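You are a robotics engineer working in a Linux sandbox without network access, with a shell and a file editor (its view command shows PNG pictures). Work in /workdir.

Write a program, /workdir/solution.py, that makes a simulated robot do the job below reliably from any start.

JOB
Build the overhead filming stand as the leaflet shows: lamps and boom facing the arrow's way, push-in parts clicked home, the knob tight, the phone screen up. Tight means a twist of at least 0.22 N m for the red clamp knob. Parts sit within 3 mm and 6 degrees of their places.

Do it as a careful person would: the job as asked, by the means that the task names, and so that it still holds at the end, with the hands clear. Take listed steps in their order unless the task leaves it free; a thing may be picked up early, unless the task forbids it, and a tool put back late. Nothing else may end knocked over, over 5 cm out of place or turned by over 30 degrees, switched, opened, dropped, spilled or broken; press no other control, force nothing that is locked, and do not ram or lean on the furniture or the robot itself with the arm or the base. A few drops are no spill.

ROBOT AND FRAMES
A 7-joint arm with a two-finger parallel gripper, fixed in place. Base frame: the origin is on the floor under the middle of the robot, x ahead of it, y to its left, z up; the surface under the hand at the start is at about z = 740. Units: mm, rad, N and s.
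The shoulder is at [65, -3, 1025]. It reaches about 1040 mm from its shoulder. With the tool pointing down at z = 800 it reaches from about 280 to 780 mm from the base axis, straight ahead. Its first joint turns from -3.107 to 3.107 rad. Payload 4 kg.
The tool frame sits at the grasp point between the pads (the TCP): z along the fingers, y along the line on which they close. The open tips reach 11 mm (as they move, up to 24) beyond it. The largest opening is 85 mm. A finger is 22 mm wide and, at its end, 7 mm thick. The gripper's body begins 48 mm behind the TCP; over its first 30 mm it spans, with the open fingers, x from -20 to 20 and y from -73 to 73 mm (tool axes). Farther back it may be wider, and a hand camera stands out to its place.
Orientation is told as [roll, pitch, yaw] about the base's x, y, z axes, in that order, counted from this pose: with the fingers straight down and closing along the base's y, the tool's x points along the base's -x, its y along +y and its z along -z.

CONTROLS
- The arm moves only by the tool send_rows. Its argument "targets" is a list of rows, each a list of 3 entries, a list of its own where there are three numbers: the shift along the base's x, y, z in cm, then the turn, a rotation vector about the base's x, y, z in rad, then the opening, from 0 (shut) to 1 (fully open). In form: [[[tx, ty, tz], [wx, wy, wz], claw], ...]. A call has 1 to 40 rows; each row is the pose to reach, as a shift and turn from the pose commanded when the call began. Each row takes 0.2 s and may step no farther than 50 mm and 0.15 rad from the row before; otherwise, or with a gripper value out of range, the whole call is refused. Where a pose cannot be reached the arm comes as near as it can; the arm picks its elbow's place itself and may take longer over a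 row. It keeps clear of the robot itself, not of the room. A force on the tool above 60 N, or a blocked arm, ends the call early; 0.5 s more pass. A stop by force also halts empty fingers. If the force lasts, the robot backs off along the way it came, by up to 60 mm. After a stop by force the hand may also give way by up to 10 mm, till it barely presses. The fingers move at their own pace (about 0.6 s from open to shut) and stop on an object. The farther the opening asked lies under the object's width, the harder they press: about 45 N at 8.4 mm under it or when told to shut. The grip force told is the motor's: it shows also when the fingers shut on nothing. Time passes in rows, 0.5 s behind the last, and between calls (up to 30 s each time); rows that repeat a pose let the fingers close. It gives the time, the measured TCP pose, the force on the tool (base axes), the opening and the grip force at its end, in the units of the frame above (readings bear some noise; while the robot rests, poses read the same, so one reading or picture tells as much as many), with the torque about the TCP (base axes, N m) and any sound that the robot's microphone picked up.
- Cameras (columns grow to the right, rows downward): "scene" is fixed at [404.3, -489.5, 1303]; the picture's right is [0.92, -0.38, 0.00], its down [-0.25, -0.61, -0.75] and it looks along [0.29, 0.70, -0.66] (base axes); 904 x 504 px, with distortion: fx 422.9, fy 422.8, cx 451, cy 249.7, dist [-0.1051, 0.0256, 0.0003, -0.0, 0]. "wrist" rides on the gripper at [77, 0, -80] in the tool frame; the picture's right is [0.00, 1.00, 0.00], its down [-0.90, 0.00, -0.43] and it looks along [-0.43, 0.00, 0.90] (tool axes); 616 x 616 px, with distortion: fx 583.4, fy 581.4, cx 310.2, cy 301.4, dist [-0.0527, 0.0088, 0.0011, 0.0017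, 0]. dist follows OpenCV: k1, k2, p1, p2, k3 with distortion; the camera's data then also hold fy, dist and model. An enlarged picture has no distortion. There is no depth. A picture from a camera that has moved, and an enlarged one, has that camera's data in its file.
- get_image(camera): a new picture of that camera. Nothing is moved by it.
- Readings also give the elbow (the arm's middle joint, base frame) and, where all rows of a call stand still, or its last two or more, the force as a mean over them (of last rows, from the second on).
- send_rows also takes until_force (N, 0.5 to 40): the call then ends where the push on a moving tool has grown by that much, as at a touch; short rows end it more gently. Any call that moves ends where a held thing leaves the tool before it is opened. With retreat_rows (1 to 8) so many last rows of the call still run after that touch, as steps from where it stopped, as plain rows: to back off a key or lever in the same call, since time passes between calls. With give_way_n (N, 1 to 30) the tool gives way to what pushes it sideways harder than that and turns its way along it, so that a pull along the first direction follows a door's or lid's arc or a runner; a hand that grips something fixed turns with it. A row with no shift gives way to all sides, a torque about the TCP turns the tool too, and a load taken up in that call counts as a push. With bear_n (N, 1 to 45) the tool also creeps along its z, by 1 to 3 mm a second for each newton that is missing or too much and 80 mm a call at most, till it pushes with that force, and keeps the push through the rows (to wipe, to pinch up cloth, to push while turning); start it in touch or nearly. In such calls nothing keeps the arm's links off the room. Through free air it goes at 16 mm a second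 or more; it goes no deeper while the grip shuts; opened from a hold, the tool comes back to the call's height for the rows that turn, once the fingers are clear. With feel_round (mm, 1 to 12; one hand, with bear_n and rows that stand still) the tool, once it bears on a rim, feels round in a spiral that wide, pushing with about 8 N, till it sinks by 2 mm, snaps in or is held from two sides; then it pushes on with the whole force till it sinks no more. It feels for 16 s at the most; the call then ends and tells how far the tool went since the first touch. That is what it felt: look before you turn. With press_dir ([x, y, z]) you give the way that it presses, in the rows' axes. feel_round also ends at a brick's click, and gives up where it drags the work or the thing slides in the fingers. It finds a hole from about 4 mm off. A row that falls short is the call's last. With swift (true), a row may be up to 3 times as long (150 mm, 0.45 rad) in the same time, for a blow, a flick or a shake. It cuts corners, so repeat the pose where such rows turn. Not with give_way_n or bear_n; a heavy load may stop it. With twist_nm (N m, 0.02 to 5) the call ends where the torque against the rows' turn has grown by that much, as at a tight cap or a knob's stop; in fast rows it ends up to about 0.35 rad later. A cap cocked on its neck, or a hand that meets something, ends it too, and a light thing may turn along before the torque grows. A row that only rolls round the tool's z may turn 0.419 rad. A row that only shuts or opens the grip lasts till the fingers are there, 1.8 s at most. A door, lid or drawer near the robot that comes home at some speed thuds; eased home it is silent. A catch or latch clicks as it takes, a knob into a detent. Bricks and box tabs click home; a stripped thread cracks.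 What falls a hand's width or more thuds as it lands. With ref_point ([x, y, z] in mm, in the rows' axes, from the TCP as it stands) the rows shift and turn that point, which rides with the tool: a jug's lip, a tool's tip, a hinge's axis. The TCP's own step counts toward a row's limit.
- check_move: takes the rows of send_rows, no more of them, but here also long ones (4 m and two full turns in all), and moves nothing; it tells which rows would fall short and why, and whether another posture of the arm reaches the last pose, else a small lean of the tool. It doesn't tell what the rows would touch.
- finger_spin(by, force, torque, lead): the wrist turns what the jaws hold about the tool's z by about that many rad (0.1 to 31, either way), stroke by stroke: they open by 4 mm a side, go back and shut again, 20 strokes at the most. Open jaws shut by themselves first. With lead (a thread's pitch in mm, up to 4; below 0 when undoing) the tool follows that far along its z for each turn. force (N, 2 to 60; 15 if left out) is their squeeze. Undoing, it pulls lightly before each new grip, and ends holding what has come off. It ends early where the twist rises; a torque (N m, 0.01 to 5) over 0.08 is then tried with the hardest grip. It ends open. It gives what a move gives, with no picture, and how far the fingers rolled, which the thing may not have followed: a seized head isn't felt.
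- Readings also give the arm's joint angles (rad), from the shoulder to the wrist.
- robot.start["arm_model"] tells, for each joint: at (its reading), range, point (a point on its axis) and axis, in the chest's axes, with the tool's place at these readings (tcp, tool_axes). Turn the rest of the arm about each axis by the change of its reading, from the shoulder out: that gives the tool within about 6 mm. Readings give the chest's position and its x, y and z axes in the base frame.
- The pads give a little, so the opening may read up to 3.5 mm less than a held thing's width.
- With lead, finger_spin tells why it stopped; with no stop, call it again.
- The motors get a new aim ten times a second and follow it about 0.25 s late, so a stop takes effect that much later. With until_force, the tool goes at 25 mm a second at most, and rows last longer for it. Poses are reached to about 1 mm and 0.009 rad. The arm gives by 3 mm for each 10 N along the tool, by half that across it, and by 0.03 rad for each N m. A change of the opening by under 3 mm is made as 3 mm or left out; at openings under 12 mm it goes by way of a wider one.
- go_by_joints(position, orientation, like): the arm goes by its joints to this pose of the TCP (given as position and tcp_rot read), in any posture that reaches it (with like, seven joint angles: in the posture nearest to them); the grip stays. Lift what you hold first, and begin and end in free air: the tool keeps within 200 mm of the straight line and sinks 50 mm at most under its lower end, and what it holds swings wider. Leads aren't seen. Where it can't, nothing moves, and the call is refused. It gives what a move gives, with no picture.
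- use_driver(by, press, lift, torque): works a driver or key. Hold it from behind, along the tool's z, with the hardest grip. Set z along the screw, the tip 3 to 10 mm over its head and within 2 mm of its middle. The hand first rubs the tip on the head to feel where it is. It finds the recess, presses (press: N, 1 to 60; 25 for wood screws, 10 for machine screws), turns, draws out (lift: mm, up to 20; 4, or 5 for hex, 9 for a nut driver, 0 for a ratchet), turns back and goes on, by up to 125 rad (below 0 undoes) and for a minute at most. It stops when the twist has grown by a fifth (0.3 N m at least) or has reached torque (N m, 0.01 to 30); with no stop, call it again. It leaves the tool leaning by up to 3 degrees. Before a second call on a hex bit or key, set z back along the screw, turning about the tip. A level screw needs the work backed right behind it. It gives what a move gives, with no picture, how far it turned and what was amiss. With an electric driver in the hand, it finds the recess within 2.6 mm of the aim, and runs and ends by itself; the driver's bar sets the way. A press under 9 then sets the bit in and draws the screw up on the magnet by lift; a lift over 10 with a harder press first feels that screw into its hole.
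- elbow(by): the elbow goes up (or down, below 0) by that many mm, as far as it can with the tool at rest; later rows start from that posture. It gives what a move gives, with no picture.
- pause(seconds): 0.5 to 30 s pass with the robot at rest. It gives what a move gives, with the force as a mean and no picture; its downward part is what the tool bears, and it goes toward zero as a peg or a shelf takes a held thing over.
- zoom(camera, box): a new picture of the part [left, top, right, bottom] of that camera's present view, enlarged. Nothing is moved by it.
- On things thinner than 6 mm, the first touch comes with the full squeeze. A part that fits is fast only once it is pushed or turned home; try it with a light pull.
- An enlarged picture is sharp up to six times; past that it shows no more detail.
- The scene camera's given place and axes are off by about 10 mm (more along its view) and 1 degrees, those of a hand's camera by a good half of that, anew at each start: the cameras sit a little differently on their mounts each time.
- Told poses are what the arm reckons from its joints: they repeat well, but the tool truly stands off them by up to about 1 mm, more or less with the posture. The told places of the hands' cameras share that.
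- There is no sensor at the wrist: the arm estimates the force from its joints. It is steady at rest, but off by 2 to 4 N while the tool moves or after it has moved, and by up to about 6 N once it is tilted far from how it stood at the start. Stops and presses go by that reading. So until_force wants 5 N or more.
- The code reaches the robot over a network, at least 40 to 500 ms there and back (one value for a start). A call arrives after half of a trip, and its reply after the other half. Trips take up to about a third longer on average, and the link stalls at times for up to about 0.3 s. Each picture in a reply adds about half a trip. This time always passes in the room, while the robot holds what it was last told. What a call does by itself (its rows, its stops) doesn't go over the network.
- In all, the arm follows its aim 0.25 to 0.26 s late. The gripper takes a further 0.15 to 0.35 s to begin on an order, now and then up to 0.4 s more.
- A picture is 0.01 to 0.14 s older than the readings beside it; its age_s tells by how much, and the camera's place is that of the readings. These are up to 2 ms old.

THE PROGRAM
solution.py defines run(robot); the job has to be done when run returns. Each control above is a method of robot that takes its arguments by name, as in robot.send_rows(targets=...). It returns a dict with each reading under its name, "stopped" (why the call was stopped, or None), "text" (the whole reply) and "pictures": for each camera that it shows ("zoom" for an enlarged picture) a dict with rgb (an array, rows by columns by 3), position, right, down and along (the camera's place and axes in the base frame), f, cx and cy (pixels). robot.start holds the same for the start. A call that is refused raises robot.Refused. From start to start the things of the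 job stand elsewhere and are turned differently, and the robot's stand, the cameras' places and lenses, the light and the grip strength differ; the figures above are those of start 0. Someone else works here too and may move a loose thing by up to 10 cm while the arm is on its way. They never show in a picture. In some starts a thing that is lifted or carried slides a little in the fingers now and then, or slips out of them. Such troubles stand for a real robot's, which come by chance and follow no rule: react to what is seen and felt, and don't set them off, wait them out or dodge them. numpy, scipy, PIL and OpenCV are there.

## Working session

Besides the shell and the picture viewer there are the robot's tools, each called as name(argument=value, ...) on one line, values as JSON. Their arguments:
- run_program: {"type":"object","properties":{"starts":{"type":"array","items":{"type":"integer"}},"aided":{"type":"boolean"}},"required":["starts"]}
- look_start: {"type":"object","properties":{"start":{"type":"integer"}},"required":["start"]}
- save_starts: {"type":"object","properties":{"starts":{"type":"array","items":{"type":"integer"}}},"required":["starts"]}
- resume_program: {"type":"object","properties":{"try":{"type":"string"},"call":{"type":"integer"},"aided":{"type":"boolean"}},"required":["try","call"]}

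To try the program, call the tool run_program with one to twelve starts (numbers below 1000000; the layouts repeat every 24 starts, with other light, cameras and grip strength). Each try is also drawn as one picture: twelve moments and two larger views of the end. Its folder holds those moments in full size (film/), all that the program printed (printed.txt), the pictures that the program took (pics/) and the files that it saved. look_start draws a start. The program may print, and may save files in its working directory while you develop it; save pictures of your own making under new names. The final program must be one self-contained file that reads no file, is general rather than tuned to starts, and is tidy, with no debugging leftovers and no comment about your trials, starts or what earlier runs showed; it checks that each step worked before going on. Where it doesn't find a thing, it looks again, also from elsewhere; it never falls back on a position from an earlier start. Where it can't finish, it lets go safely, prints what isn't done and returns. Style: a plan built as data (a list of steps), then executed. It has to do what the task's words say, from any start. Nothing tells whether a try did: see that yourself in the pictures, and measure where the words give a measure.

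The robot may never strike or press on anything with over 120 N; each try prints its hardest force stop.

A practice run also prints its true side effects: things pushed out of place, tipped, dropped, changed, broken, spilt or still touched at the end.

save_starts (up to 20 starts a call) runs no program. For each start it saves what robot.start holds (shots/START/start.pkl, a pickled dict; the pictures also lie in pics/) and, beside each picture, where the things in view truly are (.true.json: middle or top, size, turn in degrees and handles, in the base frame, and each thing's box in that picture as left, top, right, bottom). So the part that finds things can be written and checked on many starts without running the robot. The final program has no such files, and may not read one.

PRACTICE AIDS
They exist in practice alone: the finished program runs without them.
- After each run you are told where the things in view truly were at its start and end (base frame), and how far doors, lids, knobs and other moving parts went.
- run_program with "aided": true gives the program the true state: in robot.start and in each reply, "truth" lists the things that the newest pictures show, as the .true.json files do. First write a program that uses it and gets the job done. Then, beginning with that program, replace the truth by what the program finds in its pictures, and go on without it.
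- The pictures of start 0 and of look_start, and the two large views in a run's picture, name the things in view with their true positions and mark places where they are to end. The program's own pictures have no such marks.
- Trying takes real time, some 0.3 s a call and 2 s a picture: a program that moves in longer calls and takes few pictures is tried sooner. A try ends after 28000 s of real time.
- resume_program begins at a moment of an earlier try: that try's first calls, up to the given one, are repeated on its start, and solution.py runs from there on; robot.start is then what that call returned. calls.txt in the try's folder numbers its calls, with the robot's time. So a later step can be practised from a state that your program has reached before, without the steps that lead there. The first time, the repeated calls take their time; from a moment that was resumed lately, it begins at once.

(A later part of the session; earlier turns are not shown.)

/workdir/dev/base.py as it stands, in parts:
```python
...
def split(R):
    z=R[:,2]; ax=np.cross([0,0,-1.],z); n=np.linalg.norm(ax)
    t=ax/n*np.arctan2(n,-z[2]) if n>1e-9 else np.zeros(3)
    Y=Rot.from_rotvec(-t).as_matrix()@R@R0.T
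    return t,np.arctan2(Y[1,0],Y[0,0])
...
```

View /workdir/pics/a.png

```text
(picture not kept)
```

View /workdir/pics/b.png

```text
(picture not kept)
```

```bash
cd /workdir; cat > dev/x_knob.py <<'EOF'
def run(robot):
    def tell(what, r):
        print(what, '|', r['text'].replace('\n', ' ; ')[:900])
    def knob():
        r = robot.get_image(camera='wrist')
        print('   truth', [t for t in r.get('truth', []) if 'knob' in t['name']])
    tell('start', robot.start)
    knob()
    for k in range(12):
        r = robot.finger_spin(by=3.0, force=30, torque=0.3, lead=1.25)
        tell(f'spin {k}', r); knob()
        if r['stopped']: break
EOF
cp dev/x_knob.py solution.py
```

```text
(no output)
```

resume_program(try="009_start4", call=204, aided=true)

```text
start 4: the program ran to its end; ended at 658 s after 21 calls; force stops 0; side effects: fs knob is still touched; picture: runs/010_start4/film.png
truly, at the start (base frame, mm): steel counterweight middle [552.0, 116.0, 756.0], turned -58.0 degrees; steel counterweight middle [474.0, 98.0, 756.0], turned 21.0 degrees; wooden boom middle [637.0, -145.0, 776.0], turned -169.0 degrees; red phone middle [555.0, -335.0, 762.0], turned -90.0 degrees; small fill lamp middle [701.0, 201.0, 795.0], turned 30.0 degrees; small fill lamp middle [732.0, 283.0, 786.0], turned 154.0 degrees; small microphone middle [701.0, -71.0, 791.0], turned 42.0 degrees; square column middle [701.0, 25.0, 833.0], turned -122.0 degrees; red clamp knob middle [472.0, 187.0, 756.0], turned -116.0 degrees; yellow phone cradle middle [442.0, -169.0, 752.0], turned 17.0 degrees; blue iron foot middle [575.0, -7.0, 769.0], turned -90.0 degrees; filming stand parts board middle [595.0, -45.0, 756.0], turned -90.0 degrees
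truly, at the end (base frame, mm): steel counterweight middle [552.0, 116.0, 756.0], turned -58.0 degrees; steel counterweight middle [474.0, 98.0, 756.0], turned 21.0 degrees; wooden boom middle [577.0, -39.0, 929.0], turned -88.0 degrees; red phone middle [555.0, -335.0, 762.0], turned -90.0 degrees; small fill lamp middle [621.0, -51.0, 808.0], turned -90.0 degrees; small fill lamp middle [531.0, -51.0, 808.0], turned -90.0 degrees; small microphone middle [533.0, 33.0, 804.0], turned 48.0 degrees; square column middle [576.0, -15.0, 845.0], turned -88.0 degrees; red clamp knob middle [576.0, -15.0, 929.0], turned -33.0 degrees; yellow phone cradle middle [442.0, -169.0, 752.0], turned 17.0 degrees; blue iron foot middle [576.0, -7.0, 769.0], turned -90.0 degrees; filming stand parts board middle [595.0, -45.0, 756.0], turned -90.0 degrees; filming stand leaflet middle [874.0, -58.0, 873.0], turned -90.0 degrees
24.0, 938.0]}]
spin 6 | t: 581.9 ; position: [575.7, -14.9, 953.6] ; tcp_rot: [-0.01, -0.016, 0.725] ; wrist_force: [-1.1, 0.9, 2.8] ; mean force: [-1.29, 0.98, 2.94] ; ft_torque: [0.0, -0.13, 0.14] ; finger_gap: 60.8 ; grip_force: 0.1 ; joint angles: [0.346, 0.599, 0.639, 1.431, -0.374, 1.213, -2.08] ; elbow: [288.1, 75.0, 1369.9] ; chest position: [-0.1, 0.1, 1024.9] ; chest axes: [[1.0, 0.0, 0.0], [0.0, 1.0, 0.0], [0.0, 0.0, 1.0]] ; fingers rolled: 3.002 ; strokes: 3
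   truth [{'name': 'red clamp knob', 'centre': [576.0, -15.0, 931.0], 'size': [42.0, 42.0, 14.0], 'yaw': 117.0, 'tilt': 0, 'foot_top_z': [924.0, 938.0]}]
spin 7 | t: 599.6 ; position: [576.0, -15.1, 953.3] ; tcp_rot: [0.0, -0.021, -0.183] ; wrist_force: [0.7, -1.9, 1.5] ; mean force: [0.67, -1.66, 1.46] ; ft_torque: [0.5, 0.11, 0.02] ; finger_gap: 60.8 ; grip_force: 0.1 ; joint angles: [0.459, 0.651, 0.857, 1.438, -0.504, 1.258, -2.885] ; elbow: [295.0, 108.0, 1355.9] ; chest position: [-0.1, 0.1, 1024.9] ; chest axes: [[1.0, 0.0, 0.0], [0.0, 1.0, 0.0], [0.0, 0.0, 1.0]] ; fingers rolled: 3.002 ; strokes: 2
   truth [{'name': 'red clamp knob', 'centre': [576.0, -15.0, 930.0], 'size': [42.0, 42.0, 14.0], 'yaw': -55.0, 'tilt': 0, 'foot_top_z': [923.0, 937.0]}]
spin 8 | t: 625.1 ; position: [575.7, -14.9, 952.9] ; tcp_rot: [-0.014, -0.018, -0.044] ; wrist_force: [-0.8, 0.6, 2.4] ; mean force: [-0.71, 0.73, 2.58] ; ft_torque: [0.08, -0.12, 0.09] ; finger_gap: 60.8 ; grip_force: 0.0 ; joint angles: [0.447, 0.642, 0.817, 1.436, -0.469, 1.246, -2.775] ; elbow: [294.0, 104.0, 1359.1] ; chest position: [-0.1, 0.1, 1024.9] ; chest axes: [[1.0, 0.0, 0.0], [0.0, 1.0, 0.0], [0.0, 0.0, 1.0]] ; fingers rolled: 3.002 ; strokes: 3
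   truth [{'name': 'red clamp knob', 'centre': [576.0, -15.0, 930.0], 'size': [42.0, 42.0, 14.0], 'yaw': 133.0, 'tilt': 0, 'foot_top_z': [923.0, 937.0]}]
spin 9 | t: 657.4 ; position: [575.7, -14.6, 953.0] ; tcp_rot: [-0.03, -0.012, 0.227] ; wrist_force: [0.5, 1.7, 2.0] ; ft_torque: [-0.21, 0.07, 0.14] ; finger_gap: 40.7 ; grip_force: 34.3 ; joint angles: [0.429, 0.627, 0.766, 1.438, -0.424, 1.227, -2.543] ; elbow: [291.1, 98.0, 1363.2] ; chest position: [-0.1, 0.1, 1024.9] ; chest axes: [[1.0, 0.0, 0.0], [0.0, 1.0, 0.0], [0.0, 0.0, 1.0]] ; fingers rolled: 2.496 ; strokes: 4 ; stopped: it has come off its thread and is still held
   truth [{'name': 'red clamp knob', 'centre': [576.0, -15.0, 929.0], 'size': [42.0, 42.0, 14.0], 'yaw': -33.0, 'tilt': 0, 'foot_top_z': [922.0, 936.0]}]
```

```bash
cd /workdir; tail -5 runs/010_start4/calls.txt; cat > dev/x_knob.py <<'EOF'
def run(robot):
    def tell(what, r):
        extra = [l for l in r['text'].split('\n') if not any(l.startswith(x) for x in ('t:', 'position', 'tcp_rot', 'wrist_force', 'ft_torque', 'finger_gap', 'grip_force', 'joint', 'elbow', 'chest'))]
        print(what, 'z', r['position'][2], 'yaw', r['tcp_rot'][2], 'F', r['wrist_force'], 'M', r['ft_torque'], 'gap', r['finger_gap'], r['grip_force'], extra)
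    def knob():
        r = robot.get_image(camera='wrist')
        print('   truth', [(t['name'][:12], t['centre'], t['yaw']) for t in r.get('truth', []) if any(k in t['name'] for k in ('knob', 'boom', 'foot', 'column'))])
    tell('start', robot.start)
    r = robot.send_rows(targets=[[[0, 0, 0], [0, 0, 0.1 * k], 0.72] for k in range(1, 24)])
    tell('back', r)
    r = robot.send_rows(targets=[[[0, 0, 0], [0, 0, 0], 0]] * 4)
    tell('shut', r); knob()
    for k in range(22):
        d = 0.5 if k < 3 else 0.1
        r = robot.send_rows(targets=[[[0, 0, 0], [0, 0, -d * j / 4], 0] for j in (1, 2, 3, 4, 4, 4)])
        tell(f'roll {k}', r)
        if k % 3 == 2: knob()
EOF
cp dev/x_knob.py solution.py
```

```text
221 599.7 s get_image
222 625.1 s finger_spin
223 625.2 s get_image
224 657.4 s finger_spin
225 657.4 s get_image
```

resume_program(try="010_start4", call=223, aided=true)

```text
start 4: the program ran to its end; ended at 671 s after 32 calls; force stops 0; side effects: fs knob is still touched; picture: runs/011_start4/film.png
truly, at the start (base frame, mm): steel counterweight middle [552.0, 116.0, 756.0], turned -58.0 degrees; steel counterweight middle [474.0, 98.0, 756.0], turned 21.0 degrees; wooden boom middle [637.0, -145.0, 776.0], turned -169.0 degrees; red phone middle [555.0, -335.0, 762.0], turned -90.0 degrees; small fill lamp middle [701.0, 201.0, 795.0], turned 30.0 degrees; small fill lamp middle [732.0, 283.0, 786.0], turned 154.0 degrees; small microphone middle [701.0, -71.0, 791.0], turned 42.0 degrees; square column middle [701.0, 25.0, 833.0], turned -122.0 degrees; red clamp knob middle [472.0, 187.0, 756.0], turned -116.0 degrees; yellow phone cradle middle [442.0, -169.0, 752.0], turned 17.0 degrees; blue iron foot middle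 [575.0, -7.0, 769.0], turned -90.0 degrees; filming stand parts board middle [595.0, -45.0, 756.0], turned -90.0 degrees
truly, at the end (base frame, mm): steel counterweight middle [552.0, 116.0, 756.0], turned -58.0 degrees; steel counterweight middle [474.0, 98.0, 756.0], turned 21.0 degrees; wooden boom middle [572.0, -41.0, 929.0], turned -91.0 degrees; red phone middle [555.0, -335.0, 762.0], turned -90.0 degrees; small fill lamp middle [620.0, -51.0, 808.0], turned -90.0 degrees; small fill lamp middle [530.0, -51.0, 808.0], turned -90.0 degrees; small microphone middle [532.0, 33.0, 804.0], turned 48.0 degrees; square column middle [573.0, -16.0, 845.0], turned -91.0 degrees; red clamp knob middle [572.0, -17.0, 929.0], turned -35.0 degrees; yellow phone cradle middle [442.0, -169.0, 752.0], turned 17.0 degrees; blue iron foot middle [575.0, -7.0, 769.0], turned -90.0 degrees; filming stand parts board middle [595.0, -45.0, 756.0], turned -90.0 degrees; filming stand leaflet middle [874.0, -58.0, 873.0], turned -90.0 degrees
0.5, 1.1, 2.9] M [-0.01, -0.52, 0.17] gap 42.0 34.6 ['mean force: [0.81, 1.24, 2.71]']
roll 11 z 953.2 yaw -0.147 F [2.8, 0.6, 2.0] M [0.11, -0.15, 0.21] gap 42.0 34.6 ['mean force: [2.67, 0.42, 2.05]']
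   truth [('wooden boom', [575.0, -39.0, 929.0], -90.0), ('square colum', [575.0, -15.0, 845.0], -90.0), ('red clamp kn', [575.0, -15.0, 929.0], -5.0), ('blue iron fo', [575.0, -7.0, 769.0], -90.0)]
roll 12 z 953.2 yaw -0.236 F [1.6, 0.0, 3.2] M [0.14, -0.18, 0.17] gap 42.0 35.0 ['mean force: [1.53, -0.24, 3.26]']
roll 13 z 953.2 yaw -0.339 F [1.3, 0.5, 2.4] M [0.11, -0.26, 0.26] gap 42.0 34.8 ['mean force: [1.31, 0.45, 2.48]']
roll 14 z 953.2 yaw -0.44 F [1.6, 0.0, 2.6] M [0.19, -0.3, 0.19] gap 42.0 34.3 ['mean force: [1.65, 0.05, 2.64]']
   truth [('wooden boom', [575.0, -39.0, 929.0], -90.0), ('square colum', [575.0, -15.0, 845.0], -90.0), ('red clamp kn', [575.0, -15.0, 929.0], -21.0), ('blue iron fo', [575.0, -7.0, 769.0], -90.0)]
roll 15 z 953.3 yaw -0.539 F [2.5, -1.4, 2.6] M [0.02, -0.05, 0.41] gap 42.0 34.6 ['mean force: [2.67, -1.35, 2.6]']
roll 16 z 953.4 yaw -0.637 F [-0.7, -2.4, 3.8] M [0.04, 0.04, 0.35] gap 41.6 34.4 ['mean force: [-0.6, -2.45, 3.57]']
roll 17 z 953.5 yaw -0.733 F [0.2, -1.5, 5.3] M [0.3, 0.05, 0.34] gap 41.6 33.2 ['mean force: [-0.03, -1.8, 4.76]', 'heard: pop']
   truth [('wooden boom', [575.0, -38.0, 929.0], -92.0), ('square colum', [575.0, -15.0, 845.0], -92.0), ('red clamp kn', [575.0, -15.0, 929.0], -33.0), ('blue iron fo', [575.0, -7.0, 769.0], -90.0)]
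roll 18 z 953.6 yaw -0.83 F [-1.1, 0.0, 5.2] M [0.33, -0.19, 0.31] gap 40.7 31.0 ['mean force: [-1.29, -0.09, 5.02]']
roll 19 z 953.8 yaw -0.862 F [1.9, 2.1, 5.7] M [0.26, -0.18, 0.54] gap 40.5 31.4 ['out of reach, approached as far as the arm can: row 4 (row 4: joint 6, 7 at its end (1 is at the shoulder); short by 3.0 mm and 0.07 rad)']
roll 20 z 953.5 yaw -0.871 F [4.9, 3.3, 6.8] M [0.38, -0.23, 0.68] gap 40.5 31.2 ['out of reach, approached as far as the arm can: row 3 (row 3: joint 6, 7 at its end (1 is at the shoulder); short by 3.0 mm and 0.07 rad)']
   truth [('wooden boom', [573.0, -40.0, 929.0], -92.0), ('square colum', [574.0, -16.0, 845.0], -92.0), ('red clamp kn', [573.0, -16.0, 929.0], -35.0), ('blue iron fo', [575.0, -7.0, 769.0], -90.0)]
roll 21 z 953.8 yaw -0.889 F [6.7, 1.9, 5.2] M [0.54, -0.2, 0.49] gap 40.7 31.5 ['out of reach, approached as far as the arm can: row 3 (row 3: joint 6, 7 at its end (1 is at the shoulder); short by 3.0 mm and 0.07 rad)']
```

```bash
cd /workdir; cat runs/011_start4/printed.txt | cut -c1-260
```

```text
start z 952.6 yaw -0.044 F [-1.0, 0.5, 2.5] M [0.09, -0.13, 0.08] gap 60.8 0.2 ['taken']
back z 953.4 yaw 2.264 F [-0.5, -1.3, 2.7] M [0.35, -0.1, 0.1] gap 60.8 0.1 []
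shut z 953.5 yaw 2.258 F [-1.3, -0.9, 2.8] M [0.31, -0.13, 0.16] gap 42.0 35.2 ['mean force: [-0.95, -1.12, 3.01]']
   truth [('wooden boom', [576.0, -39.0, 929.0], -90.0), ('square colum', [576.0, -15.0, 845.0], -90.0), ('red clamp kn', [576.0, -15.0, 930.0], 133.0), ('blue iron fo', [576.0, -7.0, 769.0], -90.0)]
roll 0 z 953.5 yaw 1.761 F [-1.0, 0.8, 1.8] M [-0.02, -0.16, 0.01] gap 42.0 34.7 ['mean force: [-0.86, 0.62, 2.1]']
roll 1 z 953.4 yaw 1.26 F [-1.0, -1.7, 3.7] M [0.41, -0.03, -0.05] gap 42.0 35.0 ['mean force: [-0.49, -1.36, 3.8]']
roll 2 z 953.4 yaw 0.758 F [-0.2, -0.1, 1.9] M [0.19, -0.31, 0.11] gap 42.0 34.6 ['mean force: [-0.02, -0.1, 1.56]']
   truth [('wooden boom', [576.0, -39.0, 929.0], -90.0), ('square colum', [576.0, -15.0, 845.0], -90.0), ('red clamp kn', [575.0, -15.0, 929.0], 47.0), ('blue iron fo', [576.0, -7.0, 769.0], -90.0)]
roll 3 z 953.3 yaw 0.66 F [0.3, 1.9, 2.5] M [-0.06, -0.31, 0.09] gap 42.0 34.7 ['mean force: [0.04, 1.96, 2.48]']
roll 4 z 953.3 yaw 0.553 F [0.5, -1.7, 1.6] M [0.4, -0.29, 0.06] gap 42.0 34.7 ['mean force: [0.37, -1.61, 1.49]']
roll 5 z 953.3 yaw 0.452 F [1.3, 1.5, 2.2] M [0.09, -0.16, 0.16] gap 42.0 34.4 ['mean force: [1.27, 1.44, 2.15]']
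   truth [('wooden boom', [576.0, -39.0, 929.0], -90.0), ('square colum', [575.0, -15.0, 845.0], -90.0), ('red clamp kn', [575.0, -15.0, 929.0], 29.0), ('blue iron fo', [576.0, -7.0, 769.0], -90.0)]
roll 6 z 953.2 yaw 0.354 F [0.7, -0.7, 4.0] M [0.3, -0.22, 0.14] gap 42.0 35.0 ['mean force: [0.87, -0.69, 3.98]']
roll 7 z 953.2 yaw 0.257 F [0.1, -0.3, 1.3] M [0.22, -0.33, 0.18] gap 42.0 34.8 ['mean force: [0.25, -0.42, 1.38]']
roll 8 z 953.2 yaw 0.155 F [1.6, -0.2, 3.9] M [0.18, -0.11, 0.1] gap 42.0 34.9 ['mean force: [1.67, -0.37, 3.93]']
   truth [('wooden boom', [576.0, -39.0, 929.0], -90.0), ('square colum', [575.0, -15.0, 845.0], -90.0), ('red clamp kn', [575.0, -15.0, 929.0], 12.0), ('blue iron fo', [575.0, -7.0, 769.0], -90.0)]
roll 9 z 953.2 yaw 0.056 F [1.4, 1.1, 2.7] M [-0.02, -0.34, 0.21] gap 42.0 34.4 ['mean force: [1.45, 1.24, 2.72]']
roll 10 z 953.2 yaw -0.047 F [0.5, 1.1, 2.9] M [-0.01, -0.52, 0.17] gap 42.0 34.6 ['mean force: [0.81, 1.24, 2.71]']
roll 11 z 953.2 yaw -0.147 F [2.8, 0.6, 2.0] M [0.11, -0.15, 0.21] gap 42.0 34.6 ['mean force: [2.67, 0.42, 2.05]']
   truth [('wooden boom', [575.0, -39.0, 929.0], -90.0), ('square colum', [575.0, -15.0, 845.0], -90.0), ('red clamp kn', [575.0, -15.0, 929.0], -5.0), ('blue iron fo', [575.0, -7.0, 769.0], -90.0)]
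roll 12 z 953.2 yaw -0.236 F [1.6, 0.0, 3.2] M [0.14, -0.18, 0.17] gap 42.0 35.0 ['mean force: [1.53, -0.24, 3.26]']
roll 13 z 953.2 yaw -0.339 F [1.3, 0.5, 2.4] M [0.11, -0.26, 0.26] gap 42.0 34.8 ['mean force: [1.31, 0.45, 2.48]']
roll 14 z 953.2 yaw -0.44 F [1.6, 0.0, 2.6] M [0.19, -0.3, 0.19] gap 42.0 34.3 ['mean force: [1.65, 0.05, 2.64]']
   truth [('wooden boom', [575.0, -39.0, 929.0], -90.0), ('square colum', [575.0, -15.0, 845.0], -90.0), ('red clamp kn', [575.0, -15.0, 929.0], -21.0), ('blue iron fo', [575.0, -7.0, 769.0], -90.0)]
roll 15 z 953.3 yaw -0.539 F [2.5, -1.4, 2.6] M [0.02, -0.05, 0.41] gap 42.0 34.6 ['mean force: [2.67, -1.35, 2.6]']
roll 16 z 953.4 yaw -0.637 F [-0.7, -2.4, 3.8] M [0.04, 0.04, 0.35] gap 41.6 34.4 ['mean force: [-0.6, -2.45, 3.57]']
roll 17 z 953.5 yaw -0.733 F [0.2, -1.5, 5.3] M [0.3, 0.05, 0.34] gap 41.6 33.2 ['mean force: [-0.03, -1.8, 4.76]', 'heard: pop']
   truth [('wooden boom', [575.0, -38.0, 929.0], -92.0), ('square colum', [575.0, -15.0, 845.0], -92.0), ('red clamp kn', [575.0, -15.0, 929.0], -33.0), ('blue iron fo', [575.0, -7.0, 769.0], -90.0)]
roll 18 z 953.6 yaw -0.83 F [-1.1, 0.0, 5.2] M [0.33, -0.19, 0.31] gap 40.7 31.0 ['mean force: [-1.29, -0.09, 5.02]']
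roll 19 z 953.8 yaw -0.862 F [1.9, 2.1, 5.7] M [0.26, -0.18, 0.54] gap 40.5 31.4 ['out of reach, approached as far as the arm can: row 4 (row 4: joint 6, 7 at its end (1 is at the shoulder); short by 3.0 mm and 0.07 rad)']
roll 20 z 953.5 yaw -0.871 F [4.9, 3.3, 6.8] M [0.38, -0.23, 0.68] gap 40.5 31.2 ['out of reach, approached as far as the arm can: row 3 (row 3: joint 6, 7 at its end (1 is at the shoulder); short by 3.0 mm and 0.07 rad)']
   truth [('wooden boom', [573.0, -40.0, 929.0], -92.0), ('square colum', [574.0, -16.0, 845.0], -92.0), ('red clamp kn', [573.0, -16.0, 929.0], -35.0), ('blue iron fo', [575.0, -7.0, 769.0], -90.0)]
roll 21 z 953.8 yaw -0.889 F [6.7, 1.9, 5.2] M [0.54, -0.2, 0.49] gap 40.7 31.5 ['out of reach, approached as far as the arm can: row 3 (row 3: joint 6, 7 at its end (1 is at the shoulder); short by 3.0 mm and 0.07 rad)']
```

```bash
cd /workdir; ls; ls src dev runs; wc -l src/*.py
```

```text
dev
pics
runs
shots
solution.py
src
start0
dev:
a.png
b.png
base.py
bench0.pkl
bench1.pkl
bench10.pkl
bench11.pkl
bench2.pkl
bench3.pkl
bench4.pkl
bench5.pkl
bench6.pkl
bench7.pkl
bench8.pkl
bench9.pkl
build.py
c.png
calib.pkl
geo.py
kin.py
lib.py
m1.png
mont.py
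t1.py
t10.py
t11.py
t12.py
t13.py
t2.py
t3.py
t4.py
t5.py
t6.py
t7.py
t8.py
t9.py
truth.py
x_knob.py
x_note.py
x_survey.py

runs:
002_start1
003_start0
004_start0
005_start0
006_start0
007_start2
007_start6
008_start0
008_start1
008_start10
008_start11
008_start2
008_start3
008_start4
008_start5
008_start6
008_start7
008_start8
008_start9
009_start4
010_start4
011_start4

src:
a_head.py
b_solids.py
c_models.py
d_view.py
e_search.py
e_search2.py
f_arm.py
g_bench.py
h_plan.py
i_job.py
   83 src/a_head.py
  157 src/b_solids.py
  148 src/c_models.py
  225 src/d_view.py
   44 src/e_search.py
  110 src/e_search2.py
  148 src/f_arm.py
  132 src/g_bench.py
  176 src/h_plan.py
  225 src/i_job.py
 1448 total
```

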